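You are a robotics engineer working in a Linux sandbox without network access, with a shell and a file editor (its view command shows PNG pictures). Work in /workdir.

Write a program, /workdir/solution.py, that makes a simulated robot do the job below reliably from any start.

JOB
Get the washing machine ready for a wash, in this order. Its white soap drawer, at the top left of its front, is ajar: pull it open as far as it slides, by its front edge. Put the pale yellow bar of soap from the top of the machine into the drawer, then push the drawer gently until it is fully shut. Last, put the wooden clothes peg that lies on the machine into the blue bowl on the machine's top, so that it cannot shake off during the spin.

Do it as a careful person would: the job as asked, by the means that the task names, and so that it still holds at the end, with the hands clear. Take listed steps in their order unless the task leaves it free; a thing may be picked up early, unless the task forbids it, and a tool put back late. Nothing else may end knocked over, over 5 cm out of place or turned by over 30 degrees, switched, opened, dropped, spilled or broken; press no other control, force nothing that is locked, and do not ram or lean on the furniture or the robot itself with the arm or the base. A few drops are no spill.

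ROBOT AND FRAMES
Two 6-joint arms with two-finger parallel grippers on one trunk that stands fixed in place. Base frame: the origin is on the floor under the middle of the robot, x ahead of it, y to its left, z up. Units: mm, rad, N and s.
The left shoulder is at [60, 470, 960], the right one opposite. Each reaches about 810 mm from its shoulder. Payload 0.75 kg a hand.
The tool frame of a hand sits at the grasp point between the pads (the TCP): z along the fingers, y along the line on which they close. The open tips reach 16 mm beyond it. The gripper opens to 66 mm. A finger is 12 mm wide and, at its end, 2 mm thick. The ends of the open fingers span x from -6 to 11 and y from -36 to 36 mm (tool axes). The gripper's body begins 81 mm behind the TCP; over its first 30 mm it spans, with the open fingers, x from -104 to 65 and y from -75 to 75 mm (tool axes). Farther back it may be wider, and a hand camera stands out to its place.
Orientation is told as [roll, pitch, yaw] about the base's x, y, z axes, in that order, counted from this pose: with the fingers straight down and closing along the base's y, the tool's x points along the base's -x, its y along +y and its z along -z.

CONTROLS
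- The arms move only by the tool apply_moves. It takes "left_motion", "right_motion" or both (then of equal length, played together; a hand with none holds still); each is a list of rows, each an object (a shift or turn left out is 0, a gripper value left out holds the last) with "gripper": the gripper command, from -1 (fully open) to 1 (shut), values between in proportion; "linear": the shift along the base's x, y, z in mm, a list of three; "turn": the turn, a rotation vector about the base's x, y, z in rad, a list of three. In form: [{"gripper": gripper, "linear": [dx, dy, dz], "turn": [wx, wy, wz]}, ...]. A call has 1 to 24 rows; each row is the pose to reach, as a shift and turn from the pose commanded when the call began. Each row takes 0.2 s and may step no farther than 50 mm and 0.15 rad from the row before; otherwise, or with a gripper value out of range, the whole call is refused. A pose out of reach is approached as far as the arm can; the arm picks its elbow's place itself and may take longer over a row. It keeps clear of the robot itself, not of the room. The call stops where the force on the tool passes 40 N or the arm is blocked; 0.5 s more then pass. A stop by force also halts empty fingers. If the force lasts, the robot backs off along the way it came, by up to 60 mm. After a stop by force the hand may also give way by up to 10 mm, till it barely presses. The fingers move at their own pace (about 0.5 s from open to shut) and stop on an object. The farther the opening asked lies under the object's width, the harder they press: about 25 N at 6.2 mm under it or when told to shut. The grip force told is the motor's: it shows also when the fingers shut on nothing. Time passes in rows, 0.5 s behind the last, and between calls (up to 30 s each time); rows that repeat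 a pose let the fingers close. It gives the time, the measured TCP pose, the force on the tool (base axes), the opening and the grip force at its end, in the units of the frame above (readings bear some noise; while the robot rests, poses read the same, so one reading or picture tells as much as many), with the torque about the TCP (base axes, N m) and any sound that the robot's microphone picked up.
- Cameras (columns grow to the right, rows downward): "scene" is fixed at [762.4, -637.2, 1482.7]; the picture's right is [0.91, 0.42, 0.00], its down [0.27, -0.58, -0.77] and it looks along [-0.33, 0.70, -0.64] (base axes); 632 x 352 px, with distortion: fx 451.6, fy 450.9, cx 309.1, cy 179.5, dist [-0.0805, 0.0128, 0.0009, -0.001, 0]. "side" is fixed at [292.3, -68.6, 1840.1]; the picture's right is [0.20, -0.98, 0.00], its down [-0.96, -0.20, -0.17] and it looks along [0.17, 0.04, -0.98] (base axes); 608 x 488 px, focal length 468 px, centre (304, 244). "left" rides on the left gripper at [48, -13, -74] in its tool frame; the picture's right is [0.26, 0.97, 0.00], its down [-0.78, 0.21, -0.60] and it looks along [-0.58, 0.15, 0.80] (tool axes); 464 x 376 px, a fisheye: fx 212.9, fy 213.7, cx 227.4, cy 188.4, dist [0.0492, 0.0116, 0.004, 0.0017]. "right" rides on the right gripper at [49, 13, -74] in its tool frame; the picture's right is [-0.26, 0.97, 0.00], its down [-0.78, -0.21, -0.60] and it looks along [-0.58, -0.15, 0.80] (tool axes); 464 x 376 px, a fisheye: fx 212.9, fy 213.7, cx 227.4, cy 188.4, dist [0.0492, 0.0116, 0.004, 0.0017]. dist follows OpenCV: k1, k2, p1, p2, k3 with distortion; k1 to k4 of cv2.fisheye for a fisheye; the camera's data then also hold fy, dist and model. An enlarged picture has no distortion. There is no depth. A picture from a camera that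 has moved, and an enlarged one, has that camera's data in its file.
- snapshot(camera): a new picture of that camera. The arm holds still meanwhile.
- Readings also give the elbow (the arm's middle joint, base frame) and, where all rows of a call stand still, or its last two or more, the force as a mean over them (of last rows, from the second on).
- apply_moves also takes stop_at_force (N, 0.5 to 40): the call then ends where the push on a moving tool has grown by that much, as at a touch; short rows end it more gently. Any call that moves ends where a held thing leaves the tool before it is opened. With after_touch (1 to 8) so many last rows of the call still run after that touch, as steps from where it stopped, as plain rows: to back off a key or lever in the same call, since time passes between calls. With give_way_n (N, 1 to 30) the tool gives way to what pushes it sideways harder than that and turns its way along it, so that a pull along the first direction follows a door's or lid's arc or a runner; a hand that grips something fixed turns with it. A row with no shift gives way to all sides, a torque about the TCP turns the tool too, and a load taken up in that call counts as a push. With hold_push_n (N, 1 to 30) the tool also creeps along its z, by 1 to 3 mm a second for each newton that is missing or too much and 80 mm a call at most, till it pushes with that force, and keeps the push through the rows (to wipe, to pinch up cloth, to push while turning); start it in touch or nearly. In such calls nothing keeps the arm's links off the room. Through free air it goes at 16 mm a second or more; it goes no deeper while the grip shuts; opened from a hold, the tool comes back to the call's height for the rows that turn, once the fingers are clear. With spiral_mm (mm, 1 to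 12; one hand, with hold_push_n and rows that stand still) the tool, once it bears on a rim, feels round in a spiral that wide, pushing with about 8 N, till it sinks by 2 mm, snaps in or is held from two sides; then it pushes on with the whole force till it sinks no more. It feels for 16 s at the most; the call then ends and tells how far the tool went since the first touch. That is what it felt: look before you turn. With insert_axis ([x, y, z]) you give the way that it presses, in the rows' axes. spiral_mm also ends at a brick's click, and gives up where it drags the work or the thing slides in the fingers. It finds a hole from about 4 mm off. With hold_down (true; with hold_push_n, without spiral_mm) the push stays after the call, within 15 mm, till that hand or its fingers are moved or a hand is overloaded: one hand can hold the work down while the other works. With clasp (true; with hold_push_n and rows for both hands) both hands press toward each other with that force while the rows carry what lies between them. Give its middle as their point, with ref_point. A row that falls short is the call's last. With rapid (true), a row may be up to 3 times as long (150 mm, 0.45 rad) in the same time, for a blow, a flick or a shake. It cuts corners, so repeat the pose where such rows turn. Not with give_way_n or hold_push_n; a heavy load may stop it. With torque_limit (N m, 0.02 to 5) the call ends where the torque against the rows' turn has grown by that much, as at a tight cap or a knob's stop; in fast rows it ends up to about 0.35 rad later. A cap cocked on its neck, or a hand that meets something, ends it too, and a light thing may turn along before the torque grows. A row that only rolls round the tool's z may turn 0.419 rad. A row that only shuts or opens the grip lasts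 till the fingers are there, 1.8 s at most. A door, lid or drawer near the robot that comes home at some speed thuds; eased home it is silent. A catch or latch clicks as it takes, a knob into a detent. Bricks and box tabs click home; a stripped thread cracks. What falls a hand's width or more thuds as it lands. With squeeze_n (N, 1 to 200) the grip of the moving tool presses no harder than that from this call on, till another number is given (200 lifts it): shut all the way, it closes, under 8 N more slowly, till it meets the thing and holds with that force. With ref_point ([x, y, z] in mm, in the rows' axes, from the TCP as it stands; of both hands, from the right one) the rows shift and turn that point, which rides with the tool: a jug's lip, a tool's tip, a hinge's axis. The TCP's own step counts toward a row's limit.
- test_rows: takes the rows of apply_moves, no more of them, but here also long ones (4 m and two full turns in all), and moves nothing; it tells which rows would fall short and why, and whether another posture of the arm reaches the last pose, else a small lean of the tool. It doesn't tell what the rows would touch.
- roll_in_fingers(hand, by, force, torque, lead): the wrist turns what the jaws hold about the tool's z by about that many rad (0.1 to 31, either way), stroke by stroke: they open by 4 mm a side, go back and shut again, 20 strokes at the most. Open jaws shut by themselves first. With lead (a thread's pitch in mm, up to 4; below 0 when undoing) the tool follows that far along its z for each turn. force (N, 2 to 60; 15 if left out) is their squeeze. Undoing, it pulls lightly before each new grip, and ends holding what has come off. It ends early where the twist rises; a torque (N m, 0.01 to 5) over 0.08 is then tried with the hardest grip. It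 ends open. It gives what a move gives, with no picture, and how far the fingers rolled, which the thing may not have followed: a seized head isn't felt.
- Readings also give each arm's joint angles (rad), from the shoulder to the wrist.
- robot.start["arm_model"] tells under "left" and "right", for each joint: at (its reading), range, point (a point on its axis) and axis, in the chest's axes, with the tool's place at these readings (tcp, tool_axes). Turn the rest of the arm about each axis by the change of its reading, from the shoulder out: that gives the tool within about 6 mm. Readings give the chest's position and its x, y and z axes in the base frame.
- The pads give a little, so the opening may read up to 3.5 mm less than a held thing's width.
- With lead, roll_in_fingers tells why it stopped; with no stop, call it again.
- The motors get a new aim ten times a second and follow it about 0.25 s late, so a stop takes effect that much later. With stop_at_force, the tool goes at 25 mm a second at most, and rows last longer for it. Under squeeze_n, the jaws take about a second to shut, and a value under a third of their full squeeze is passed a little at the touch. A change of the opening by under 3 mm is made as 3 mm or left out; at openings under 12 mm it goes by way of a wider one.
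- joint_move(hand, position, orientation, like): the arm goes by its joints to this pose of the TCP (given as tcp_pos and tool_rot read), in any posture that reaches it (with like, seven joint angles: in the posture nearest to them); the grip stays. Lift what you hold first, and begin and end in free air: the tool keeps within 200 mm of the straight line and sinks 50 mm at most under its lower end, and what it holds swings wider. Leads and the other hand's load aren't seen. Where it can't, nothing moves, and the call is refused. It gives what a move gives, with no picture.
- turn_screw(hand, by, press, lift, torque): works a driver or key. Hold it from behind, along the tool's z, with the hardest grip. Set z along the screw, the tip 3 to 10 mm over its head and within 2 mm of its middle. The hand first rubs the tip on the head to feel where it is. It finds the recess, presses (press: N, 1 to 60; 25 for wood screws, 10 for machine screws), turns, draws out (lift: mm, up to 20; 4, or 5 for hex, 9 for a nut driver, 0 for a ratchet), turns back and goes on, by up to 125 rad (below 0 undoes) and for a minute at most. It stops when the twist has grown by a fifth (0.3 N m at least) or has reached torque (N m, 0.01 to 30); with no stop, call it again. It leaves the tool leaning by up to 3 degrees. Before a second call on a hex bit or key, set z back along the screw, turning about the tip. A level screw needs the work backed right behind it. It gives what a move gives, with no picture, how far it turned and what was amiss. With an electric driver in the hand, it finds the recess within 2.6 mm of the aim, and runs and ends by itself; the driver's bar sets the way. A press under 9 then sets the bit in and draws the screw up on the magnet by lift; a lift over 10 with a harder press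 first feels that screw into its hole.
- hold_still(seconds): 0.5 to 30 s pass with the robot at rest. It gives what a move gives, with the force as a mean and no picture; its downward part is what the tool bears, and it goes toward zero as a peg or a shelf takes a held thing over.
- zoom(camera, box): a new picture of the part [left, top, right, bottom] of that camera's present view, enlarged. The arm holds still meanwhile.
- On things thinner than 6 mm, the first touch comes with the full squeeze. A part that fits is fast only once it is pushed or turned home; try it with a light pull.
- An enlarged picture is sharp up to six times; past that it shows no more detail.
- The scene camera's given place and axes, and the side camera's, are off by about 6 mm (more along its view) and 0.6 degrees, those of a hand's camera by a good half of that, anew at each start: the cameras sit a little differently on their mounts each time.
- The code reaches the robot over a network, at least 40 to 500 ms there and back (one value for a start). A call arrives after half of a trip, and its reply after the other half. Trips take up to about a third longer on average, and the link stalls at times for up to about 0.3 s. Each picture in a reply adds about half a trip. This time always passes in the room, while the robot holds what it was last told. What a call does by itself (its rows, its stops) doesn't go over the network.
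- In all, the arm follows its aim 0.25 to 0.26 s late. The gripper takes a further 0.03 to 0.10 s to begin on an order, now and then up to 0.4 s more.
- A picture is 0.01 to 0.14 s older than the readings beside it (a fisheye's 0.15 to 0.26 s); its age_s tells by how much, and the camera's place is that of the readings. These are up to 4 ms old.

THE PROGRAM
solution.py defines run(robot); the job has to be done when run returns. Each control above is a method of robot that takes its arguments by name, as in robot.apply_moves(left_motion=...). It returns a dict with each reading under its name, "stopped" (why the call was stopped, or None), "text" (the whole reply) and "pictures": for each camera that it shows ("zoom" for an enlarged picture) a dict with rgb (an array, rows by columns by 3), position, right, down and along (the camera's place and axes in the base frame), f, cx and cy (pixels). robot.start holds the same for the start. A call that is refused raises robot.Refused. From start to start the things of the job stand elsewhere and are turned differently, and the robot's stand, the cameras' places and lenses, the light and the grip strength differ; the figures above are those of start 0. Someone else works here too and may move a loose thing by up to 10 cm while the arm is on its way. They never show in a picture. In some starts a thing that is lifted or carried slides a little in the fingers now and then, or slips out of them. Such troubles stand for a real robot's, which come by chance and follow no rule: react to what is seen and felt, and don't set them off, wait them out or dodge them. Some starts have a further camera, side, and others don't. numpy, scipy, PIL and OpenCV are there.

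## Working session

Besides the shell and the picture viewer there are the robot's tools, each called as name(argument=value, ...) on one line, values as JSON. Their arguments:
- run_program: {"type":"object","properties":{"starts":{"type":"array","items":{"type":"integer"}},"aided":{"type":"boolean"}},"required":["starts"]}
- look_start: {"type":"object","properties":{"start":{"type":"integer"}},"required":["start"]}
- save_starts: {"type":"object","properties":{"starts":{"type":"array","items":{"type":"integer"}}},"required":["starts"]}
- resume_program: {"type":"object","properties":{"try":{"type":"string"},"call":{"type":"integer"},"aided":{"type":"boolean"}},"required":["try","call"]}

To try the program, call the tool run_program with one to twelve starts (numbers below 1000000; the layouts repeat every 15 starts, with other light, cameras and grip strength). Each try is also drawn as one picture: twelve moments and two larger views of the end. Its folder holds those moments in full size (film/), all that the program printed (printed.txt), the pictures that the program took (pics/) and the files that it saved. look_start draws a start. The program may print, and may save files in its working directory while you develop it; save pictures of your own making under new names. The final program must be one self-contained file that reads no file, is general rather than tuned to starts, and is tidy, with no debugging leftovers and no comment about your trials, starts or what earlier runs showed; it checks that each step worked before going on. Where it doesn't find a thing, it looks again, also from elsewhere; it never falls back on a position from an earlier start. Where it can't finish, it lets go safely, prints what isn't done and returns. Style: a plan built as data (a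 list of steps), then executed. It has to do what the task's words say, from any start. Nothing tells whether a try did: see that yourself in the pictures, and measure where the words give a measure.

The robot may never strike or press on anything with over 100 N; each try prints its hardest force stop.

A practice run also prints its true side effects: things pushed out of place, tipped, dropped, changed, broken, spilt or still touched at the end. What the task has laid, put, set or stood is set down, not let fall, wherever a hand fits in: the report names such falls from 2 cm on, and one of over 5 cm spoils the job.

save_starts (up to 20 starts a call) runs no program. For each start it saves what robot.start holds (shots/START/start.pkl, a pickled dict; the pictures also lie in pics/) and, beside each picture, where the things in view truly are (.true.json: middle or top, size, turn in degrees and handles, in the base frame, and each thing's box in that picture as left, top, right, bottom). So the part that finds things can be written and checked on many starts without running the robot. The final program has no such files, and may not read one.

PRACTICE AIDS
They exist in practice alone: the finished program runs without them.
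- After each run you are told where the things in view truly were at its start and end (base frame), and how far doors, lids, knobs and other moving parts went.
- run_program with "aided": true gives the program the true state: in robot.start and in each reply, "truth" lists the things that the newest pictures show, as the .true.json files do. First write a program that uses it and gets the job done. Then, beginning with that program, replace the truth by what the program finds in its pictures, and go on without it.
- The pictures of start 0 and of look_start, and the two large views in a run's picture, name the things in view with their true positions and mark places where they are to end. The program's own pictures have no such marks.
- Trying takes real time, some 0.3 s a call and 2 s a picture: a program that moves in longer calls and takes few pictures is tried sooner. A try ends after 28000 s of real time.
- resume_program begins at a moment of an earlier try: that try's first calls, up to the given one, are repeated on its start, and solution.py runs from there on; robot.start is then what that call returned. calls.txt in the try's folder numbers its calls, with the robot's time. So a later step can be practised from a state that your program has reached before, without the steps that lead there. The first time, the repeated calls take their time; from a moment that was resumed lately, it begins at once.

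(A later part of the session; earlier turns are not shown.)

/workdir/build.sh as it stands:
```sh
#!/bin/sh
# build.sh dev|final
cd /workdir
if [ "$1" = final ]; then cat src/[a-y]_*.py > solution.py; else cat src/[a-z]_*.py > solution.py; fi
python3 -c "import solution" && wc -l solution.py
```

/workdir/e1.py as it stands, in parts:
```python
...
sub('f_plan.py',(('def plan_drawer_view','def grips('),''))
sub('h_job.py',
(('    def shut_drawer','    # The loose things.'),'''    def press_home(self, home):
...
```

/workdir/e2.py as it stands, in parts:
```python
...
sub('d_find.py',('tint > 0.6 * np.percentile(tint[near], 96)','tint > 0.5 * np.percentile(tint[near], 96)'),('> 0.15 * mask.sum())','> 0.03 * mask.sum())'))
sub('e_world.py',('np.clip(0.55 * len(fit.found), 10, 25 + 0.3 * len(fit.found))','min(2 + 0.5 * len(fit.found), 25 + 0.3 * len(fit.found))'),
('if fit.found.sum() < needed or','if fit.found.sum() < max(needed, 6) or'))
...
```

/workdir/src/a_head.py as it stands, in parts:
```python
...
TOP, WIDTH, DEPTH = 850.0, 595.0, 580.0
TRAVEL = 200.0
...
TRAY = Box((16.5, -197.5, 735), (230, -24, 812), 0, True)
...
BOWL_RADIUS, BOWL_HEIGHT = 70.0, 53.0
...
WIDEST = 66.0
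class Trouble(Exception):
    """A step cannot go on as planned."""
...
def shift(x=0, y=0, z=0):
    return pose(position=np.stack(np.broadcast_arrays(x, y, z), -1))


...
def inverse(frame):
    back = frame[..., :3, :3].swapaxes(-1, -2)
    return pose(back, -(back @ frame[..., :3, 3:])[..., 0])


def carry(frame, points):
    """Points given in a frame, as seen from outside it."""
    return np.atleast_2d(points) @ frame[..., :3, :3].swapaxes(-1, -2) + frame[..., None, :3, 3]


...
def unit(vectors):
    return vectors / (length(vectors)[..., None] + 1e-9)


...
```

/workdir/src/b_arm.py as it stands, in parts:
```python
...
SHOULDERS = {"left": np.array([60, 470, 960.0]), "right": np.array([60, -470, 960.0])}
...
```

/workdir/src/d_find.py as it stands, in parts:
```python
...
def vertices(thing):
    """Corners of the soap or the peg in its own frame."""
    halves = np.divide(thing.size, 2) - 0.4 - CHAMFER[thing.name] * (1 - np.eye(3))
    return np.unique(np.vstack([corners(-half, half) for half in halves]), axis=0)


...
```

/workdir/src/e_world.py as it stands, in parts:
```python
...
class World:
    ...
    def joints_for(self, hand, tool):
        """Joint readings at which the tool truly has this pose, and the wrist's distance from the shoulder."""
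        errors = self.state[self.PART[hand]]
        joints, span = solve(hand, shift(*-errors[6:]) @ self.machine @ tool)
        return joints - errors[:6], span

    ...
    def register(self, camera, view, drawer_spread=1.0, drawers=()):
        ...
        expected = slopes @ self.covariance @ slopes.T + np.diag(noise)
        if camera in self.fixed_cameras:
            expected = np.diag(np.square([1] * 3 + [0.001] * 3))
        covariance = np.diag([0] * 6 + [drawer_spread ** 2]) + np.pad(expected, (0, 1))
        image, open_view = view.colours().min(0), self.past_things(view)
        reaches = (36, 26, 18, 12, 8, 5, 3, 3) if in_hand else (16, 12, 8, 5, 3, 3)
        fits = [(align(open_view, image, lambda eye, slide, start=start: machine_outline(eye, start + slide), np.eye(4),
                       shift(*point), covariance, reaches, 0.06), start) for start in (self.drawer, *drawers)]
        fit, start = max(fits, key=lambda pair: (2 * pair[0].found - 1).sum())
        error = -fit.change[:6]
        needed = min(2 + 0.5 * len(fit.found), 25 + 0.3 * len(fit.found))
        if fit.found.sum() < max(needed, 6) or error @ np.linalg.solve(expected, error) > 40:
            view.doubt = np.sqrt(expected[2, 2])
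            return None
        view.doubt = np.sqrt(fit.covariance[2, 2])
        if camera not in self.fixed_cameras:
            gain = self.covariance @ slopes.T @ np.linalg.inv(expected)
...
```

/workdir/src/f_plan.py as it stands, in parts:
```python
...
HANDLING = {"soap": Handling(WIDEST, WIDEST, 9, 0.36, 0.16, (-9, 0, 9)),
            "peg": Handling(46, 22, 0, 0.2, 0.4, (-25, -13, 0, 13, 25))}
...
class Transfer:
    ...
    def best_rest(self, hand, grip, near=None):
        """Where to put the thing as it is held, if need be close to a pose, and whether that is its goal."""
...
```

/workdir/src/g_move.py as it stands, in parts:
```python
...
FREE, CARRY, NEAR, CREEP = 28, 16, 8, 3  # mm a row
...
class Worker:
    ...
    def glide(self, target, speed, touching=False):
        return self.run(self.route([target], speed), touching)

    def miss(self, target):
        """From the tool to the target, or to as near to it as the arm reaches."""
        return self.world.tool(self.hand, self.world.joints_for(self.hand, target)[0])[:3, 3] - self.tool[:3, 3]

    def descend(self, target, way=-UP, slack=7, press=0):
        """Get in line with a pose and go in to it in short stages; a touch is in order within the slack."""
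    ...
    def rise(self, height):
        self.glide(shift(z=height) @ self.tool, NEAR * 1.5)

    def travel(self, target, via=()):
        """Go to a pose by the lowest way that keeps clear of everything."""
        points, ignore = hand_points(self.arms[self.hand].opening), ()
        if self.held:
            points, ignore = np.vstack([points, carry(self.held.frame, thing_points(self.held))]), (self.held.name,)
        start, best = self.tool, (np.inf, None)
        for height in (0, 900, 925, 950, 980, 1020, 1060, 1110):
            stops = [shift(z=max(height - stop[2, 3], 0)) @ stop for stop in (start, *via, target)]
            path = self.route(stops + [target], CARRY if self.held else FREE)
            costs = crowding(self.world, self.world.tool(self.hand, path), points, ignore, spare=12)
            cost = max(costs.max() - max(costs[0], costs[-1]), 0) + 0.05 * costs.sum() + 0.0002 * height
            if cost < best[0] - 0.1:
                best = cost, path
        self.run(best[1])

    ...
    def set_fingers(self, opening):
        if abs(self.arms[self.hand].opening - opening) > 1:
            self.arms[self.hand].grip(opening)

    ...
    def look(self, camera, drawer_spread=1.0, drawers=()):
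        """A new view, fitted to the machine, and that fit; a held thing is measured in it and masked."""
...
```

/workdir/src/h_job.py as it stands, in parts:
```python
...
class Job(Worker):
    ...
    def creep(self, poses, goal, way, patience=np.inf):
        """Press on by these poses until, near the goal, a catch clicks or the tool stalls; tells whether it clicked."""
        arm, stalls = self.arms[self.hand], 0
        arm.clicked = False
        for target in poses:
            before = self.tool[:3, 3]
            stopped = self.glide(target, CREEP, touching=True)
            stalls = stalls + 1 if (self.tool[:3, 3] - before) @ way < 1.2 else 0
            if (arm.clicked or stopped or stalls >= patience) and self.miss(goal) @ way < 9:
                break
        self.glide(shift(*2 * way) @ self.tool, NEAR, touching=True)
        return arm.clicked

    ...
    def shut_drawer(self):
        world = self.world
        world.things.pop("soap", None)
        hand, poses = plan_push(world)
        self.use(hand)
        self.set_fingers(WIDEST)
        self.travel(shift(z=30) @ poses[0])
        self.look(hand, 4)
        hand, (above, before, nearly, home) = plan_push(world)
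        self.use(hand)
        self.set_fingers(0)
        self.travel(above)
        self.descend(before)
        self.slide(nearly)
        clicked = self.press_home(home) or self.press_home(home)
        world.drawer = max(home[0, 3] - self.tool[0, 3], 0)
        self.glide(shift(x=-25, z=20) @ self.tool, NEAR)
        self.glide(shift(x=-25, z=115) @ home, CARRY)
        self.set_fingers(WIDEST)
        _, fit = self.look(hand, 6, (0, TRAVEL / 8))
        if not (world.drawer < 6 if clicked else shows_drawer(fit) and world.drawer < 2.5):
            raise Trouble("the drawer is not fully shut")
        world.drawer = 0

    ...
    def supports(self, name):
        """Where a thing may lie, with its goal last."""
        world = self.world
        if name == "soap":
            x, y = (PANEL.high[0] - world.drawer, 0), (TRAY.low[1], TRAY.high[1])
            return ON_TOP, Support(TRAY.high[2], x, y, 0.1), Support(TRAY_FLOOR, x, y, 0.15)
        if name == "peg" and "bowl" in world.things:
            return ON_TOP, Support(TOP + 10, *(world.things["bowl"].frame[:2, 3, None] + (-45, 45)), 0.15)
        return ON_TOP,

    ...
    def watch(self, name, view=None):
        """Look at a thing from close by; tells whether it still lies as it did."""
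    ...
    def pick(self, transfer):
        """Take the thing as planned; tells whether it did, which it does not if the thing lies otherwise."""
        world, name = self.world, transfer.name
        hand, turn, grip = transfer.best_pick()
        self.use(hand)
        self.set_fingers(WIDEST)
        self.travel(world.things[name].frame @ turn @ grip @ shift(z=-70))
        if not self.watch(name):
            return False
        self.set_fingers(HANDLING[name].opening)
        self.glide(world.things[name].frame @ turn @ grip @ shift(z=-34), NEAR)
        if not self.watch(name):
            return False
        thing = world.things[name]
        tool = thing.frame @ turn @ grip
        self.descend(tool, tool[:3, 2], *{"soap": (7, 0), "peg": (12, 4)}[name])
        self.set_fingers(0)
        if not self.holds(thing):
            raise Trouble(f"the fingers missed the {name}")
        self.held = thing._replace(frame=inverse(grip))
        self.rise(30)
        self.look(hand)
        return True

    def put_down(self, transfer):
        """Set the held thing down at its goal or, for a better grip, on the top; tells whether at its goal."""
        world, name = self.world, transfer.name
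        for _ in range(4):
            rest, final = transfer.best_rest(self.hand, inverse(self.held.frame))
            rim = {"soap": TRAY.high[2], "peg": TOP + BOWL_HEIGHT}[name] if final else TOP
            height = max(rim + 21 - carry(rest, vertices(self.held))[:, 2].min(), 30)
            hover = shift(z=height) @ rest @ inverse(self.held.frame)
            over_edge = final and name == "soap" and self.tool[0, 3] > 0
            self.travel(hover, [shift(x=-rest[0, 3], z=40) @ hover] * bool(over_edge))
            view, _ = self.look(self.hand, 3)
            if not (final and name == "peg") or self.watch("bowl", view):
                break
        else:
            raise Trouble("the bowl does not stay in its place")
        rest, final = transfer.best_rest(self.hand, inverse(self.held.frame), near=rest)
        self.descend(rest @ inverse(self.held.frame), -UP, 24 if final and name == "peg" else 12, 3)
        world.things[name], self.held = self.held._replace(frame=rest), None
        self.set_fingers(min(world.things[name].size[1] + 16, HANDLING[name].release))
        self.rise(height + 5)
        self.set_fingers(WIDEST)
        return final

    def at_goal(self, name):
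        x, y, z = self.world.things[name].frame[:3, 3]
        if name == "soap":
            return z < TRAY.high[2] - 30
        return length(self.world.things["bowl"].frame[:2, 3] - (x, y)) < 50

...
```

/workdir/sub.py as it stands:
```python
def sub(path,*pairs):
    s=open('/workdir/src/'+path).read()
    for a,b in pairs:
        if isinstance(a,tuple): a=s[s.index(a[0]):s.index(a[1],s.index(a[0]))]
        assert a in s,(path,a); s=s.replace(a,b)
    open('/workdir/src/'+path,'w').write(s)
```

View /workdir/view/a.png

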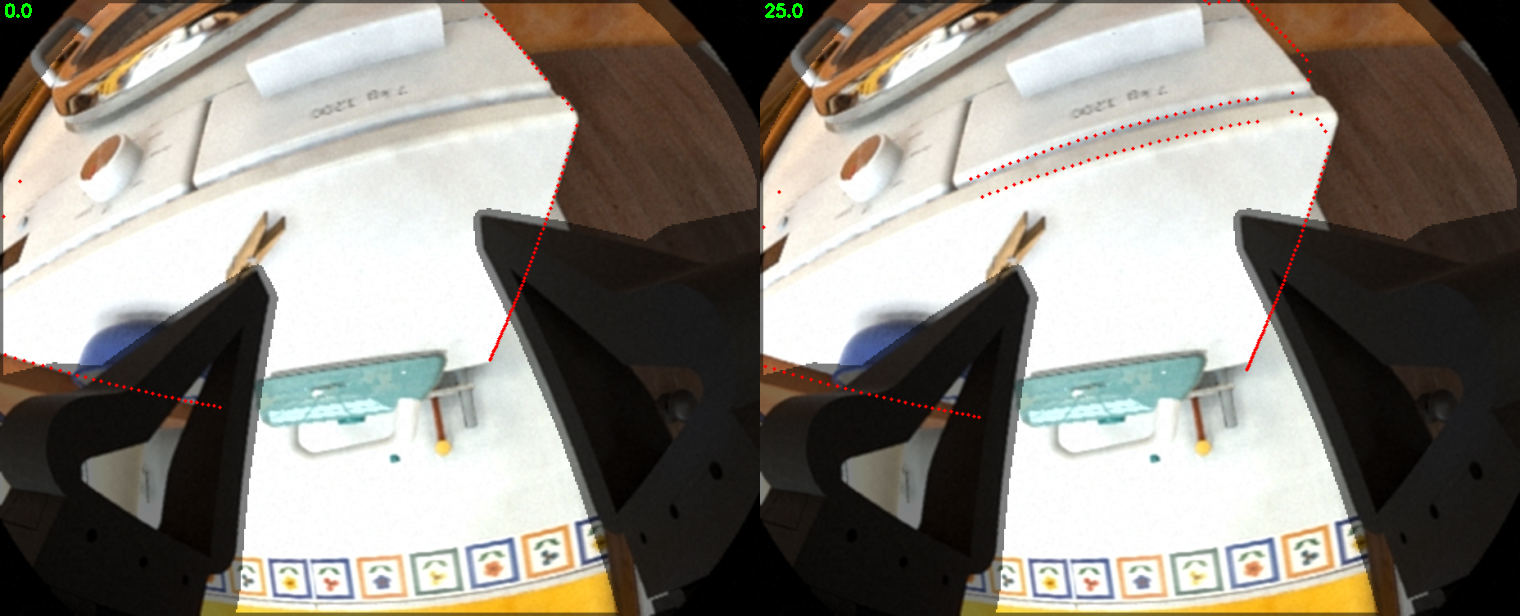

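```bash
cd /workdir; python3 - <<'EOF'
from sub import sub
sub('e_world.py',('key=lambda pair: (2 * pair[0].found - 1).sum())','key=lambda pair: (3 * pair[0].found - 2).sum())'))
sub('h_job.py',('self.look(hand, 6, (0, TRAVEL / 8))','self.look(hand, 6)'),
('arm, stalls = self.arms[self.hand], 0','arm, stalls, stops = self.arms[self.hand], 0, 0'),
('''            stopped = self.glide(target, CREEP, touching=True)
''','''            stopped = bool(self.glide(target, CREEP, touching=True))
            stops += stopped
'''),
('''            if (arm.clicked or stopped or stalls >= patience) and self.miss(goal) @ way < 9:
''','''            if stops > 1 or ((arm.clicked or stopped or stalls >= patience) and self.miss(goal) @ way < 12):
'''))
EOF
f(){ n=$(grep -n "done: push" runs/$1/dev.txt | cut -d: -f1); tail -n +$n runs/$1/dev.txt | grep -v "grip\|held" | head -$2 | sed 's/  */ /g; s/\[ /[/g; s/ \]/]/g; s/the force on the tool passed its limit//; s/(the readings.*//' | cut -c1-130; }; f 021_start0 70 | tail -n +14; echo; f 021_start14 60
```

```text
[104 t219] REST False [45. -315. 855.] tilt 0 y-0.39 l0.60 r-0.00
[106 t229] travel right [39.4 -312.7 898.] y-0.39 l0.60 r-0.00 miss [0.9 -0.7 0.4] span 547
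[107 t229] look right 15/18 sl 0/0 ch [-1.2 -0.1 -2.1] [0.4 0.3 -0.4] d 0.5/-0.0
[107 t229] REST False [45. -315. 855.] tilt 0 y-0.39 l0.60 r-0.00
[108 t231] glide r [39.4 -312.7 883.8] miss [0.3 1.2 1.2] F [-7.5 -6. 3.]
[109 t233] glide r [39.4 -312.7 865.] miss [-1.9 -0.4 -4.5] T F [8.2 10.4 12.3]
[111 t237] glide r [41.4 -312. 904.7] miss [-0.4 -0.4 -3.9] F [-2.6 -4.1 -9.]
[113 t239] look right 26/30 sl 0/0 ch [0.1 -0. 0.2] [-0. -0.1 -0.] d 0.5/-0.0
[113 t239] spot peg 1 (array([45. , -313.5, 855.2]), (72.0, 13.0, 10.0), 'err [-4. -1. 0.2] 0 tilt 0')
[113 t239] PICK peg right cost 7.0 turn 0 y0.00 l1.05 r0.00 [-25. 0. -0.7]
[114 t248] travel right [-45.2 -275.7 900.4] y-0.40 l1.05 r0.00 miss [0.2 -1.3 1.3] span 497
[115 t248] look right 38/40 sl 0/0 ch [-0.4 0.2 -0.8] [-0.1 0.3 0.2] d 0.5/-0.0
[115 t248] spot peg 1 (array([51.1, -314.7, 854.1]), (72.0, 13.0, 10.0), 'err [2.1 -2.2 -0.9] 0 tilt 0')
[117 t252] glide r [-10.3 -289. 881.3] miss [-0.5 0.6 0.6] F [-10. -13.3 4.]
[118 t252] look right 32/34 sl 0/0 ch [0. 0. -0.1] [0. 0. 0.] d 0.5/-0.0
[118 t252] spot peg 1 (array([49.7, -315.1, 853.4]), (72.0, 13.0, 10.0), 'err [0.7 -2.6 -1.6] 0 tilt 0')
[119 t255] glide r [2.6 -295.1 871.8] miss [0.2 -0.1 1.] F [-12.8 -16.8 3.9]
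[120 t257] glide r [15.6 -300.6 859.7] miss [3. -5.4 -6.2] T F [-14.3 -11.8 8.7]
[122 t260] glide r [16.1 -298.4 895.7] miss [0.7 -0.1 0.6] F [0.3 -1.8 -8.9]
[123 t260] look right 33/36 sl 0/0 ch [-0.1 -0.1 0.3] [-0.1 -0. -0.] d 0.5/-0.0
[123 t260] REST True [182.5 -245.3 879.] tilt 14 y0.54 l0.81 r0.00
[125 t270] STOP stopped in row 15 (right hand):  at 40 N 
[126 t272] STOP stopped in row 2 (right hand):  at 40 N 
[128 t274] travel right [153.8 -262.6 955.8] y0.54 l0.81 r0.00 miss [-0.2 -0. 4.5] span 587
[129 t274] look right 30/31 sl 0/0 ch [0.4 -1.1 0.4] [-0.4 -0.4 0.2] d 0.5/-0.0
[129 t274] spot bowl 1 (array([175.1, -253.2, 878.4]), (140.0, 140.0, 53.0), 'err [-2.9 -1.7 1.4] 35 tilt 0')
[129 t274] REST True [182. -249.1 879.] tilt 14 y0.54 l0.81 r0.00
[130 t276] STOP stopped in row 3 (right hand):  at 40 N 
[131 t277] STOP stopped in row 2 (right hand):  at 40 N 
[133 t280] glide r [153.2 -266.3 947.9] miss [0.2 -0. 3.3] F [7.7 5.9 1.1]
[134 t282] glide r [153.2 -266.3 929.] miss [0. -0.3 18.8] F [6.9 4.6 7.2]
[135 t284] glide r [153.2 -266.3 913.4] miss [0.8 0. 6.1] F [32.7 19.5 -1.7]
[136 t286] glide r [153.2 -266.3 894.8] miss [-0.3 -0.3 -0.4] T F [12.4 6.9 6.]
[138 t290] glide r [154.2 -265.9 958.9] miss [0.5 -0.6 0.7] F [-2.7 -0.2 -9.3]
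[140 t292] look right 29/29 sl 0/0 ch [0.2 -0.4 0.3] [-0. 0. -0.1] d 0.5/-0.0
[140 t292] spot bowl 1 (array([170.9, -255.3, 878.4]), (140.0, 140.0, 53.0), 'err [-4.1 -1.8 1.4] 36 tilt 0')
[140 t292] spot peg 1 (array([174.6, -252.9, 866.7]), (72.0, 13.0, 10.0), 'err [-4.4 -2.4 1.7] -0 tilt 0')
[140 t292] ### done: put the peg into the bowl
[141 t298] travel right [-225.4 -517.4 1164.2] y0.75 l0.60 r0.00 miss [0.3 0.4 -2.2] span 401

[69 t141] ### done: push the drawer shut
[69 t141] PICK peg left cost 6.1 turn 180 y0.00 l1.05 r0.00 [-25. 0. -0.7]
[70 t152] travel right [-409.5 -325.7 1164.5] y-0.04 l0.60 r0.00 miss [0.6 1.7 -4.1] span 404
[71 t158] travel left [-8.2 -114.3 900.7] y-0.26 l1.05 r0.00 miss [1.4 0.4 0.4] span 525
[72 t158] look left 72/74 sl 0/1 ch [-1.7 -1.2 -2.6] [-0.7 0.7 -0.] d 0.0/-0.0
[72 t158] spot peg 1 (array([90.4, -141.8, 854.3]), (72.0, 13.0, 10.0), 'err [-3.3 -1. -0.7] -1 tilt 0')
[74 t163] glide l [26.5 -123. 881.6] miss [-0.3 -0.5 0.1] F [1. -4.6 5.1]
[75 t163] look left 64/80 sl 0/0 ch [0. 0.2 -0.6] [0.1 -0.2 -0.] d 0.0/-0.0
[75 t163] spot peg 1 (array([94.6, -197.5, 854.3]), (72.0, 13.0, 10.0), 'err [-3.3 -1.6 -0.7] -3 tilt 0')
[75 t163] PICK peg left cost 7.3 turn -11 y0.00 l-0.60 r0.00 [0. 0. -2.3]
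[78 t180] travel left [52. -168.6 920.9] y2.55 l-0.60 r0.00 miss [-0.2 1.1 -2.8] span 543
[79 t180] look left 75/75 sl 0/0 ch [3.1 -0. 0.6] [0. -0.7 -0.5] d 0.0/-0.0
[79 t180] spot peg 1 (array([95.3, -194.8, 854.]), (72.0, 13.0, 10.0), 'err [-2.6 1. -1.] -1 tilt 0')
[81 t185] glide l [68.9 -178.3 890.9] miss [-0.3 -0.7 3.] F [-17.1 17.6 0.6]
[82 t185] look left 54/54 sl 0/0 ch [0.2 -0.2 -0.1] [-0.1 -0. -0.1] d 0.0/-0.0
[82 t185] spot peg 1 (array([94.6, -194.8, 854.2]), (72.0, 13.0, 10.0), 'err [-3.3 1.1 -0.8] -0 tilt 0')
[83 t187] glide l [76.9 -183.9 876.] miss [-0.3 0.4 0.5] F [-17.7 18.8 1.2]
[84 t189] glide l [84.4 -188.5 859.1] miss [0.5 -0.7 -4.9] T F [-11. 10.2 5.4]
[86 t192] glide l [85.3 -188.7 893.8] miss [-1.4 -0.4 -0.8] F [-3.6 2. -9.2]
[87 t192] look left 33/33 sl 0/0 ch [0.2 0. -0.1] [0. -0.1 -0.] d 0.0/-0.0
[87 t192] REST False [70. -105. 855.] tilt 0 y3.14 l-0.60 r0.00
[88 t196] travel left [58. -105. 893.9] y3.14 l-0.60 r0.00 miss [1.8 0.7 -0.7] span 538
[89 t196] look left 47/47 sl 0/0 ch [-0.3 1.5 1.4] [0.1 -0.3 0.1] d 0.0/-0.0
[89 t196] REST False [70. -105. 855.] tilt 0 y3.14 l-0.60 r0.00
[90 t198] glide l [58. -105. 890.2] miss [0.8 -1.1 -3.6] F [13.1 -15. -2.7]
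[91 t200] glide l [58. -105. 878.9] miss [1.1 0.4 2.5] F [4.8 -4.5 5.8]
[92 t202] glide l [58. -105. 860.9] miss [1.1 1.2 -2.] T F [3.9 -6.6 8.3]
[94 t205] glide l [56.8 -106.1 897.1] miss [0.6 -0.3 -1.4] F [-2.3 4.4 -9.7]
[96 t207] look left 58/58 sl 0/0 ch [-0.2 0.1 0.] [0. -0. 0.] d 0.0/-0.0
[96 t207] spot peg 1 (array([70.9, -105.9, 853.5]), (72.0, 13.0, 10.0), 'err [-4.4 -0.5 -1.5] -0 tilt 0')
[96 t207] PICK peg left cost 6.3 turn 180 y0.00 l1.05 r0.00 [-25. 0. -0.7]
[98 t222] travel left [-26.9 -107.1 898.6] y0.01 l1.05 r-0.00 miss [-1. 0.6 1.] span 569
[99 t222] look left 87/90 sl 17/18 ch [-0.8 0.3 -3.] [-0.2 0.8 -0.1] d 0.0/-0.0
[99 t222] spot peg 1 (array([73. , -107.2, 854.5]), (72.0, 13.0, 10.0), 'err [-2.3 -1.8 -0.5] -1 tilt 0')
[101 t226] glide l [6.4 -107.3 881.7] miss [0.4 -0.2 0.2] F [12. -25.8 -5.2]
[102 t226] look left 72/88 sl 14/15 ch [-0.2 0.2 -0.3] [0. -0. 0.] d 0.0/-0.0
[102 t226] spot peg 1 (array([75.6, -107.1, 854.2]), (72.0, 13.0, 10.0), 'err [0.3 -1.7 -0.8] -1 tilt 0')
[103 t229] glide l [22.6 -107.1 873.6] miss [1. -0.1 -0.4] F [12.9 -24.4 -7.2]
[104 t231] glide l [38.5 -107.1 860.5] miss [10.6 0.7 -5.7] T F [-2.4 -20.2 13.]
[106 t234] glide l [37. -109.8 896.2] miss [0.4 0.1 -2.5] F [8.8 -14.2 -6.7]
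[107 t234] look left 67/67 sl 0/0 ch [0.1 0.2 0.3] [0.1 -0. -0.] d 0.0/-0.0
[107 t234] REST True [150.2 -309.4 878.8] tilt 17 y-1.38 l0.75 r0.00
[109 t245] STOP stopped in row 18 (left hand):  at 40 N 
[111 t248] travel left [143.9 -277.7 959.7] y-1.38 l0.75 r0.00 miss [1.5 0.2 1.3] span 591
[112 t248] look left 47/47 sl 0/0 ch [-0.2 0.8 -2.1] [0.4 -0.5 -0.5] d 0.0/-0.0
[112 t248] spot bowl 1 (array([148.4, -297.6, 879.2]), (140.0, 140.0, 53.0), 'err [-3.2 0.1 2.2] 11 tilt 0')
[112 t248] REST True [150.8 -309.4 878.8] tilt 17 y-1.38 l0.75 r-0.00
[113 t250] STOP stopped in row 5 (left hand):  at 40 N 
[114 t252] STOP stopped in row 2 (left hand):  at 40 N 
[115 t253] STOP stopped in row 2 (left hand):  at 40 N 
[115 t253] ### put the peg into the bowl: the left arm was stopped by force
[115 t253] REST True [150.8 -309.4 878.8] tilt 17 y-1.38 l0.75 r-0.00
[116 t261] travel left [144.5 -277.6 959.7] y-1.38 l0.75 r-0.00 miss [0.6 -0.1 -0.7] span 591
[117 t261] look left 47/47 sl 0/0 ch [-0.1 -0. -0.] [-0. 0. -0.] d 0.0/-0.0
[117 t261] spot bowl 1 (array([148.5, -297.8, 879.5]), (140.0, 140.0, 53.0), 'err [-3.2 -0. 2.5] 11 tilt 0')
[117 t261] REST True [150.8 -309.5 878.8] tilt 17 y-1.38 l0.75 r0.00
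[118 t264] glide l [144.5 -277.8 940.2] miss [1. -0.7 5.1] F [33.6 -22.9 0.7]
[119 t266] glide l [144.5 -277.8 919.9] miss [0.7 -0.4 3.5] F [-3.3 2.3 4.3]
[120 t268] glide l [144.5 -277.8 896.6] miss [-0. 1.4 -5.2] T F [-2.9 1.5 5.7]
[122 t272] glide l [144.4 -278.7 963.5] miss [1.3 0.7 -0.7] F [-26.4 18.1 -4.6]
```

```bash
cd /workdir; python3 - <<'EOF'
from sub import sub
sub('g_move.py',('''    def travel(self''','''    def over(self, tool, height):
        """The pose so much higher, drawn in where it would stretch the arm further."""
        poses = shift(z=np.array([0, height])) @ tool
        low, high = self.world.joints_for(self.hand, poses)[1]
        inward = unit((carry(inverse(self.world.machine), SHOULDERS[self.hand])[0] - tool[:3, 3]) * (1, 1, 0))
        return shift(*max(high - max(low - 5, 565), 0) * inward) @ poses[1]

    def travel(self'''))
sub('h_job.py',(('    def put_down(','    def at_goal'),'''    def put_down(self, transfer):
        """Set the held thing down at its goal or, for a better grip, on the top; tells whether at its goal."""
        world, name = self.world, transfer.name
        for _ in range(4):
            rest, final = transfer.best_rest(self.hand, inverse(self.held.frame))
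            in_tray, in_bowl = final and name == "soap", final and name == "peg"
            rim = TRAY.high[2] if in_tray else TOP + BOWL_HEIGHT * in_bowl
            height = max(rim + 21 - carry(rest, vertices(self.held))[:, 2].min(), 30)
            tool = rest @ inverse(self.held.frame)
            hover = shift(z=height) @ tool if in_tray else self.over(tool, height)
            # The soap is not carried over the floor.
            self.travel(hover, [shift(x=-rest[0, 3], z=40) @ hover] if in_tray and self.tool[0, 3] > 0 else [])
            view, _ = self.look(self.hand, 3)
            if not in_bowl or self.watch("bowl", view):
                break
        else:
            raise Trouble("the bowl does not stay in its place")
        way = (tool - hover)[:3, 3]
        rest, final = transfer.best_rest(self.hand, inverse(self.held.frame), near=rest)
        self.descend(rest @ inverse(self.held.frame), unit(way), 24 if in_bowl else 12, 3)
        world.things[name], self.held = self.held._replace(frame=rest), None
        self.set_fingers(min(world.things[name].size[1] + 16, HANDLING[name].release))
        self.glide(shift(*-way) @ self.tool, NEAR * 1.5)
        self.set_fingers(WIDEST)
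        return final

'''),
('''        self.descend(tool, tool[:3, 2], *{"soap": (7, 0), "peg": (12, 4)}[name])
        self.set_fingers(0)
''','''        if name == "soap":
            self.descend(tool, tool[:3, 2])
        else:
            self.descend(tool, press=4)
        self.set_fingers(0)
'''),
('''        self.held = thing._replace(frame=inverse(grip))
        self.rise(30)
''','''        short = (tool - self.tool)[:3, 3] @ (thing.frame @ turn)[:3, 0]
        self.held = thing._replace(frame=inverse(grip) @ shift(x=short))
        self.glide(self.over(self.tool, 30), NEAR * 1.5)
'''))
sub('h_job.py',('self.descend(tool, press=4)','self.descend(tool, slack=12, press=4)'))
EOF
./build.sh dev
```

```text
1608 solution.py
```

run_program(starts=[12,1,0,14,3,5], aided=true)

```text
start 12: the program ran to its end; ended at 213 s after 113 calls; force stops 1, the hardest at 40 N; side effects: clothes peg was let fall 3 cm into its place; picture: runs/022_start12/film.png
truly, at the start (base frame, mm): washing machine soap drawer middle [461.0, 44.0, 770.0], slid to 40.0 (shut 0.0, open 200.0); home-made soap bar middle [618.0, 173.0, 867.0], turned 5.0 degrees; clothes peg middle [522.0, -11.0, 855.0], turned -6.0 degrees; bowl middle [692.0, -72.0, 877.0], turned -77.0 degrees; washing machine program dial middle [552.0, -120.0, 776.0], turned to -0.0 degrees (shut 0.0, open 315.0)
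truly, at the end (base frame, mm): washing machine soap drawer middle [489.0, 73.0, 770.0], slid to 0.0 (shut 0.0, open 200.0); home-made soap bar middle [480.0, 124.0, 758.0], turned 136.0 degrees; clothes peg middle [688.0, -77.0, 865.0], turned 37.0 degrees; bowl middle [692.0, -72.0, 877.0], turned -77.0 degrees
truly, parts that move: washing machine soap drawer slides from 0 (shut) to 200 (open) mm: 40 at the start, 0 to 200 on the way, 0 at the end; washing machine program dial turns from 0 (shut) to 315 (open) degrees: -0 at the start, -0 to -0 on the way, -0 at the end; washing machine power button slides from 0 (shut) to 2 (open) mm: -0 at the start, -0 to -0 on the way, -0 at the end; washing machine door turns from 0 (shut) to 130 (open) degrees: 0 at the start, 0 to 0 on the way, 0 at the end; iron heat dial turns from 0 (shut) to 270 (open) degrees: 0 at the start, 0 to 0 on the way, 0 at the end; washing machine start button slides from 0 (shut) to 2 (open) mm: -0 at the start, -0 to -0 on the way, -0 at the end
done: find the machine and the things on it
done: pull the soap drawer fully open
done: put the soap into the drawer
done: push the drawer shut
done: put the peg into the bowl

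start 1: the program ran to its end; ended at 433 s after 186 calls; force stops 0; side effects: none; picture: runs/022_start1/film.png
truly, at the start (base frame, mm): washing machine soap drawer middle [461.0, 44.0, 770.0], slid to 40.0 (shut 0.0, open 200.0); home-made soap bar middle [580.0, 98.0, 867.0], turned -37.0 degrees; clothes peg middle [586.0, 176.0, 855.0], turned 124.0 degrees; bowl middle [649.0, -17.0, 877.0], turned 53.0 degrees; washing machine program dial middle [552.0, -120.0, 776.0], turned to -0.0 degrees (shut 0.0, open 315.0)
truly, at the end (base frame, mm): washing machine soap drawer middle [489.0, 73.0, 770.0], slid to -0.0 (shut 0.0, open 200.0); clothes peg middle [652.0, -16.0, 865.0], turned -136.0 degrees; bowl middle [647.0, -20.0, 877.0], turned 56.0 degrees
truly, parts that move: washing machine soap drawer slides from 0 (shut) to 200 (open) mm: 40 at the start, 0 to 200 on the way, -0 at the end; washing machine program dial turns from 0 (shut) to 315 (open) degrees: -0 at the start, -0 to -0 on the way, -0 at the end; iron heat dial turns from 0 (shut) to 270 (open) degrees: 0 at the start, 0 to 0 on the way, 0 at the end; washing machine door turns from 0 (shut) to 130 (open) degrees: 0 at the start, 0 to 0 on the way, 0 at the end; washing machine start button slides from 0 (shut) to 2 (open) mm: -0 at the start, -0 to -0 on the way, -0 at the end; washing machine power button slides from 0 (shut) to 2 (open) mm: -0 at the start, -0 to -0 on the way, -0 at the end
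done: find the machine and the things on it
done: pull the soap drawer fully open
done: put the soap into the drawer
done: push the drawer shut
put the peg into the bowl: the peg did not get to its place
done: put the peg into the bowl

start 0: the program ran to its end; ended at 286 s after 136 calls; force stops 0; side effects: none; picture: runs/022_start0/film.png
truly, at the start (base frame, mm): washing machine soap drawer middle [557.0, 56.0, 770.0], slid to 40.0 (shut 0.0, open 200.0); home-made soap bar middle [643.0, 101.0, 867.0], turned -54.0 degrees; clothes peg middle [569.0, -83.0, 855.0], turned 77.0 degrees; bowl middle [694.0, -84.0, 877.0], turned -35.0 degrees; washing machine program dial middle [506.0, -125.0, 776.0], turned to -0.0 degrees (shut 0.0, open 315.0)
truly, at the end (base frame, mm): washing machine soap drawer middle [597.0, 56.0, 770.0], slid to 0.0 (shut 0.0, open 200.0); home-made soap bar middle [611.0, 96.0, 758.0], turned 90.0 degrees; clothes peg middle [694.0, -83.0, 865.0], turned 30.0 degrees; bowl middle [692.0, -85.0, 877.0], turned -38.0 degrees
truly, parts that move: washing machine soap drawer slides from 0 (shut) to 200 (open) mm: 40 at the start, -0 to 200 on the way, 0 at the end; washing machine program dial turns from 0 (shut) to 315 (open) degrees: -0 at the start, -0 to -0 on the way, -0 at the end; iron heat dial turns from 0 (shut) to 270 (open) degrees: 0 at the start, 0 to 0 on the way, 0 at the end; washing machine door turns from 0 (shut) to 130 (open) degrees: 0 at the start, 0 to 0 on the way, 0 at the end; washing machine power button slides from 0 (shut) to 2 (open) mm: -0 at the start, -0 to -0 on the way, -0 at the end; washing machine start button slides from 0 (shut) to 2 (open) mm: -0 at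 the start, -0 to -0 on the way, -0 at the end
done: find the machine and the things on it
done: pull the soap drawer fully open
done: put the soap into the drawer
done: push the drawer shut
done: put the peg into the bowl

start 14: the program ran to its end; ended at 199 s after 92 calls; force stops 0; side effects: none; picture: runs/022_start14/film.png
truly, at the start (base frame, mm): washing machine soap drawer middle [461.0, 115.0, 770.0], slid to 40.0 (shut 0.0, open 200.0); home-made soap bar middle [544.0, 276.0, 867.0], turned -143.0 degrees; clothes peg middle [518.0, 132.0, 855.0], turned -150.0 degrees; bowl middle [670.0, 62.0, 877.0], turned -146.0 degrees; washing machine program dial middle [552.0, -49.0, 776.0], turned to -0.0 degrees (shut 0.0, open 315.0)
truly, at the end (base frame, mm): washing machine soap drawer middle [489.0, 143.0, 770.0], slid to -0.0 (shut 0.0, open 200.0); home-made soap bar middle [480.0, 195.0, 758.0], turned 135.0 degrees; clothes peg middle [673.0, 56.0, 865.0], turned 144.0 degrees; bowl middle [668.0, 61.0, 877.0], turned -147.0 degrees
truly, parts that move: washing machine soap drawer slides from 0 (shut) to 200 (open) mm: 40 at the start, -0 to 200 on the way, -0 at the end; washing machine program dial turns from 0 (shut) to 315 (open) degrees: -0 at the start, -0 to -0 on the way, -0 at the end; washing machine power button slides from 0 (shut) to 2 (open) mm: -0 at the start, -0 to -0 on the way, -0 at the end; iron heat dial turns from 0 (shut) to 270 (open) degrees: 0 at the start, 0 to 0 on the way, 0 at the end; washing machine door turns from 0 (shut) to 130 (open) degrees: 0 at the start, 0 to 0 on the way, 0 at the end; washing machine start button slides from 0 (shut) to 2 (open) mm: -0 at the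 start, -0 to -0 on the way, -0 at the end
done: find the machine and the things on it
done: pull the soap drawer fully open
done: put the soap into the drawer
done: push the drawer shut
done: put the peg into the bowl

start 3: the program ran to its end; ended at 190 s after 102 calls; force stops 0; side effects: none; picture: runs/022_start3/film.png
truly, at the start (base frame, mm): washing machine soap drawer middle [507.0, 56.0, 770.0], slid to 40.0 (shut 0.0, open 200.0); home-made soap bar middle [579.0, 87.0, 867.0], turned 23.0 degrees; clothes peg middle [508.0, -80.0, 855.0], turned -6.0 degrees; bowl middle [617.0, -312.0, 877.0], turned -174.0 degrees; washing machine program dial middle [456.0, -125.0, 776.0], turned to -0.0 degrees (shut 0.0, open 315.0)
truly, at the end (base frame, mm): washing machine soap drawer middle [547.0, 56.0, 770.0], slid to 0.0 (shut 0.0, open 200.0); home-made soap bar middle [581.0, 96.0, 758.0], turned 91.0 degrees; clothes peg middle [626.0, -311.0, 865.0], turned 15.0 degrees; bowl middle [617.0, -312.0, 877.0], turned -174.0 degrees; washing machine start button middle [464.0, -385.0, 760.0], slid to -0.0 (shut 0.0, open 2.0); washing machine power button middle [464.0, -280.0, 760.0], slid to -0.0 (shut 0.0, open 2.0); clay cup middle [581.0, -590.0, 915.0], turned 43.0 degrees
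truly, parts that move: washing machine soap drawer slides from 0 (shut) to 200 (open) mm: 40 at the start, 0 to 200 on the way, 0 at the end; washing machine program dial turns from 0 (shut) to 315 (open) degrees: -0 at the start, -0 to -0 on the way, -0 at the end; washing machine start button slides from 0 (shut) to 2 (open) mm: -0 at the start, -0 to -0 on the way, -0 at the end; washing machine power button slides from 0 (shut) to 2 (open) mm: -0 at the start, -0 to -0 on the way, -0 at the end; iron heat dial turns from 0 (shut) to 270 (open) degrees: 0 at the start, 0 to 0 on the way, 0 at the end; washing machine door turns from 0 (shut) to 130 (open) degrees: 0 at the start, 0 to 0 on the way, 0 at the end; kettle switch turns from 0 (shut) to 14 (open) degrees: 0 at the start, 0 to 0 on the way, 0 at the end; kettle lid turns from 0 (shut) to 82 (open) degrees: -0 at the start, -0 to -0 on the way, -0 at the end
done: find the machine and the things on it
done: pull the soap drawer fully open
done: put the soap into the drawer
done: push the drawer shut
done: put the peg into the bowl

start 5: the program ran to its end; ended at 275 s after 116 calls; force stops 0; side effects: none; picture: runs/022_start5/film.png
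truly, at the start (base frame, mm): washing machine soap drawer middle [507.0, 56.0, 770.0], slid to 40.0 (shut 0.0, open 200.0); home-made soap bar middle [629.0, -51.0, 867.0], turned 7.0 degrees; clothes peg middle [521.0, -71.0, 855.0], turned -178.0 degrees; bowl middle [558.0, -264.0, 877.0], turned 63.0 degrees; washing machine program dial middle [456.0, -125.0, 776.0], turned to -0.0 degrees (shut 0.0, open 315.0)
truly, at the end (base frame, mm): washing machine soap drawer middle [547.0, 56.0, 770.0], slid to 0.0 (shut 0.0, open 200.0); home-made soap bar middle [578.0, 98.0, 758.0], turned 90.0 degrees; clothes peg middle [556.0, -264.0, 865.0], turned -157.0 degrees; bowl middle [559.0, -263.0, 877.0], turned 63.0 degrees; washing machine start button middle [464.0, -385.0, 760.0], slid to -0.0 (shut 0.0, open 2.0); washing machine power button middle [464.0, -280.0, 760.0], slid to -0.0 (shut 0.0, open 2.0)
truly, parts that move: washing machine soap drawer slides from 0 (shut) to 200 (open) mm: 40 at the start, 0 to 200 on the way, 0 at the end; washing machine program dial turns from 0 (shut) to 315 (open) degrees: -0 at the start, -0 to -0 on the way, -0 at the end; washing machine start button slides from 0 (shut) to 2 (open) mm: -0 at the start, -0 to -0 on the way, -0 at the end; washing machine power button slides from 0 (shut) to 2 (open) mm: -0 at the start, -0 to -0 on the way, -0 at the end; washing machine door turns from 0 (shut) to 130 (open) degrees: 0 at the start, 0 to 0 on the way, 0 at the end; iron heat dial turns from 0 (shut) to 270 (open) degrees: 0 at the start, 0 to 0 on the way, 0 at the end; kettle switch turns from 0 (shut) to 14 (open) degrees: 0 at the start, 0 to 0 on the way, 0 at the end
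done: find the machine and the things on it
done: pull the soap drawer fully open
done: put the soap into the drawer
done: push the drawer shut
done: put the peg into the bowl
```

```bash
cd /workdir; f(){ n=$(grep -n "done: push" runs/$1/dev.txt | cut -d: -f1); tail -n +$n runs/$1/dev.txt | grep -Ev "$3" | head -$2 | sed 's/  */ /g; s/\[ /[/g; s/ \]/]/g; s/the force on the tool passed its limit//; s/(the readings.*//; s/(array(//; s/(72.0, 13.0, 10.0),//' | cut -c1-120; }; f 022_start1 70 'grip|held|glide|look'; echo; f 022_start12 60 'grip|look'; grep -B3 -A2 STOP runs/022_start12/dev.txt | cut -c1-140
```

```text
[93 t214] ### done: push the drawer shut
[93 t214] PICK peg left cost 10.0 turn -169 y0.00 l0.30 r0.00 [0. 0. -3.6]
[94 t225] travel right [-361.1 -278.1 1165.1] y-0.04 l0.60 r0.00 miss [-0.2 0. 2.3] span 404
[95 t229] travel left [221.1 -85.9 935.1] y-1.55 l0.30 r-0.00 miss [-0.3 0.4 -1.] span 553
[96 t229] spot peg 1 [217.4, -107.9, 855.1]),  'err [-5.6 -0.4 0.1] -0 tilt 0')
[99 t234] spot peg 1 [218. , -108.4, 854.5]),  'err [-5.1 -0.9 -0.5] 0 tilt 0')
[105 t244] REST False [70. -45. 855.] tilt 0 y-0.39 l0.30 r0.00
[107 t253] travel left [70.6 -45.2 897.8] y-0.39 l0.30 r0.00 miss [0.7 -2. -1.5] span 513
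[108 t253] REST False [70. -45. 855.] tilt 0 y-0.39 l0.30 r0.00
[114 t263] spot peg 1 [67.5, -45.5, 856.4]),  'err [-7.1 -0.3 1.4] -0 tilt 0')
[114 t263] PICK peg right cost 7.5 turn 0 y0.00 l1.05 r0.00 [-25. 0. -0.7]
[115 t274] travel left [142.1 220.4 1165.1] y-1.54 l0.60 r0.00 miss [-2.2 -0.8 0.4] span 406
[116 t280] travel right [-22.5 -7.3 901.5] y-0.40 l1.05 r0.00 miss [0.3 0.2 1.2] span 499
[117 t280] spot peg 1 [48.7, -30.6, 850.6]),  'err [-25.9 14.6 -4.4] 0 tilt 0')
[117 t280] PICK peg right cost 11.9 turn 0 y-0.00 l1.05 r-0.20 [-25. 0. 1.8]
[118 t288] travel right [-33.5 22.4 897.4] y-0.40 l1.05 r-0.20 miss [0.1 1.6 -0.5] span 540
[119 t288] spot peg 1 NOT FOUND
[123 t288] spot peg 4 [66.5, -41. , 855.]),  'err [-8.1 4.3 0.] 0 tilt 0')
[123 t288] PICK peg right cost 7.5 turn 180 y0.00 l1.05 r0.00 [-25. 0. -0.7]
[124 t300] travel right [-23.7 -3.1 900.2] y-0.40 l1.05 r0.00 miss [0.8 0.1 0.7] span 499
[125 t300] spot peg 1 [47.5, -30. , 850.4]),  'err [-27.1 15.3 -4.6] -1 tilt 0')
[125 t300] PICK peg right cost 12.0 turn 180 y-0.00 l1.05 r-0.20 [-25. 0. 1.8]
[126 t308] travel right [-33.6 24.7 897.2] y-0.42 l1.05 r-0.20 miss [-1.2 -0.9 0.7] span 544
[127 t308] spot peg 1 [48.4, -31.1, 851.6]),  'err [-26.1 14.1 -3.4] 5 tilt 0')
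[130 t313] spot peg 1 NOT FOUND
[134 t313] spot peg 3 [67.1, -41.3, 855.]),  'err [-7.5 3.9 0.] -0 tilt 0')
[134 t313] PICK peg right cost 7.6 turn 180 y0.00 l1.05 r0.00 [-25. 0. -0.7]
[136 t326] travel right [-22.8 -2.8 900.2] y-0.41 l1.05 r0.00 miss [0.3 -0.6 1.1] span 501
[137 t326] spot peg 1 [47.9, -29.4, 850.4]),  'err [-26.6 15.9 -4.6] -1 tilt 0')
[137 t326] PICK peg right cost 12.2 turn 180 y-0.00 l1.05 r-0.20 [-25. 0. 1.8]
[138 t335] travel right [-32.7 26. 897.2] y-0.43 l1.05 r-0.20 miss [0.6 -1.5 -1.7] span 547
[139 t335] spot peg 1 NOT FOUND
[143 t335] spot peg 4 [66.1, -41. , 855.]),  'err [-8.5 4.2 0.] -0 tilt 0')
[143 t335] PICK peg right cost 7.7 turn 180 y0.00 l1.05 r0.00 [-25. 0. -0.7]
[144 t346] travel right [-23.7 -2.2 900.2] y-0.41 l1.05 r0.00 miss [-0.7 1.5 -0.] span 502
[145 t346] spot peg 1 NOT FOUND
[149 t346] spot peg 4 [66.1, -41. , 855.]),  'err [-8.5 4.2 0.] -0 tilt 0')
[149 t346] ### put the peg into the bowl: the peg did not get to its place
[155 t354] spot peg 4 [66., -41., 855.]),  'err [-8.6 4.3 0.] -0 tilt 0')
[155 t354] PICK peg right cost 7.8 turn 180 y0.00 l1.05 r0.00 [-25. 0. -0.7]
[156 t364] travel right [-24. -2.8 900.2] y-0.40 l1.05 r0.00 miss [0.1 0.7 4.] span 500
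[157 t364] spot peg 1 [39.8, -26.9, 850.2]),  'err [-34.8 18.4 -4.8] -2 tilt 0')
[157 t364] PICK peg right cost 9.7 turn 169 y0.00 l1.05 r0.00 [-25. 0. -0.7]
[158 t373] travel right [-41.6 26.7 895.4] y-0.63 l1.05 r-0.00 miss [-0.2 -1.4 -1.7] span 538
[159 t373] spot peg 1 [40.1, -25. , 850.2]),  'err [-34.5 20.2 -4.8] -5 tilt 0')
[162 t378] spot peg 1 [66.4, -37.7, 850.4]),  'err [-8.2 7.6 -4.6] -3 tilt 0')
[162 t378] PICK peg right cost 19.5 turn 180 y0.00 l1.05 r0.00 [-25. 0. -0.7]
[164 t389] travel right [-21.3 5.7 895.5] y-0.46 l1.05 r0.00 miss [1.2 1. -0.] span 515
[165 t389] spot peg 1 NOT FOUND
[168 t393] spot peg 1 NOT FOUND
[173 t402] REST True [137.6 -289.1 879.] tilt 14 y-0.13 l0.81 r0.00
[175 t411] travel right [88.6 -282.8 955.8] y-0.13 l0.81 r0.00 miss [-1.2 1.4 0.1] span 576
[176 t411] spot bowl 1 [126.4, -283.6, 877.6]), (140.0, 140.0, 53.0), 'err [-4.7 4.9 0.6] -8 tilt 0')
[176 t411] REST True [134.4 -284.6 879.] tilt 14 y-0.12 l0.81 r0.00
[185 t427] spot bowl 1 [122. , -283.8, 877.7]), (140.0, 140.0, 53.0), 'err [-5.6 5.4 0.7] -11 tilt 0')
[185 t427] spot peg 1 [130.3, -284.9, 865.]),  'err [-3.7 5. 0.] -2 tilt 0')
[185 t427] ### done: put the peg into the bowl
[186 t433] travel right [-361. -278.3 1164.9] y-0.04 l0.60 r0.00 miss [-0.4 -2.7 -2.9] span 404

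[91 t173] ### done: push the drawer shut
[91 t173] PICK peg right cost 14.2 turn -157 y0.00 l0.60 r0.00 [13. 0. -2.2]
[92 t180] travel right [11.7 -185.4 925.1] y-0.50 l0.60 r0.00 miss [-0.2 -0.7 -3.] span 551
[93 t180] spot peg 1 [44.4, -192.4, 853.2]),  'err [-1.2 2.1 -1.8] -0 tilt 0')
[95 t184] glide r [30.2 -190.6 894.3] miss [-1.2 -0.1 -0.6] F [-16.3 -19.2 1.9]
[96 t184] spot peg 1 [44.1, -191.7, 852.8]),  'err [-1.5 2.8 -2.2] -0 tilt 0')
[97 t186] glide r [46.9 -198.9 891.9] miss [0.4 1.1 1.3] F [-20.5 -23.9 -0.9]
[98 t187] glide r [46.9 -198.9 878.2] miss [-1.2 1.4 -0.6] F [3.7 4.1 5.5]
[99 t189] glide r [46.9 -198.9 861.8] miss [0.1 -0.5 -3.4] T F [3.2 5.2 10.5]
[101 t192] glide r [38.2 -196.7 895.1] miss [0.1 1. 3.1] F [20.1 23.5 -3.6]
[102 t192] held y0.00 l0.60 r0.00 [12.7 0. -2.2] err [-0. 2.6 -2.7] -0 tilt 0
[102 t192] REST True [99.5 -354.4 896.3] tilt 24 y-0.22 l1.02 r-0.00
[103 t197] travel right [89.5 -352.1 957.3] y-0.22 l1.02 r-0.00 miss [1.4 -1.2 -0.6] span 565
[104 t197] held y0.00 l0.60 r0.00 [12.7 0. -2.2] err [-0.1 3.2 -0.2] 0 tilt 24
[104 t197] spot bowl 1 [122.5, -354.8, 877.7]), (140.0, 140.0, 53.0), 'err [-0.2 3. 0.7] -58 tilt 0')
[104 t197] REST True [103. -350.5 896.3] tilt 24 y-0.22 l1.02 r-0.00
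[105 t198] glide r [93.2 -348.3 956.2] miss [1. 0.6 -0.6] F [-25.2 -16.7 -2.4]
[106 t200] glide r [96.6 -349. 941.6] miss [-0.9 -0.9 -0.] F [-23.4 -16.7 1.1]
[107 t201] glide r [100.1 -349.8 926.2] miss [-0.4 1.8 -0.6] F [-24.5 -15.5 1.8]
[108 t203] glide r [103.7 -350.7 907.9] miss [-0.9 -1. -3.2] T F [-11.8 -8. 5.1]
[110 t206] glide r [94.1 -346.4 954.5] miss [0.2 -2.1 3.8] F [26.7 16.7 -3.8]
[112 t208] spot bowl 1 [122.7, -354.3, 878.]), (140.0, 140.0, 53.0), 'err [-0. 3.5 1.] -58 tilt 0')
[112 t208] spot peg 1 [126.6, -357.3, 862.7]),  'err [10.3 1.2 -2.3] -2 tilt 0')
[112 t208] ### done: put the peg into the bowl
[113 t214] travel right [-368. -277.1 1164.2] y-0.04 l0.60 r0.00 miss [0.4 0.4 -2.1] span 404
[21 t44]   glide r [-190.8  -73.9  818.3] miss [-2.6  1.4 -1.6] T F [12.6 15.  -4.4]
[22 t45]   glide r [-194.8  -73.9  818.3] miss [-4.4  1.4 -1.5] T F [16.3 21.2 -7.6]
[23 t46]   glide r [-198.8  -73.9  818.3] miss [-8.   1.4 -1.3] T F [21.3 27.  -9.7]
[24 t48] STOP stopped in row 4 (right hand): the force on the tool passed its limit at 40 N (the readings are from after the stop); the comm
[24 t48]   glide r [-202.8  -73.9  818.3] miss [-12.1   1.4  -1.5] T F [-2.7 -2.6 -5.3]
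[25 t49]   glide r [-192.7  -75.3  819.7] miss [-1.9  0.1  0.1] T F [12.9 17.5 -6. ]
```

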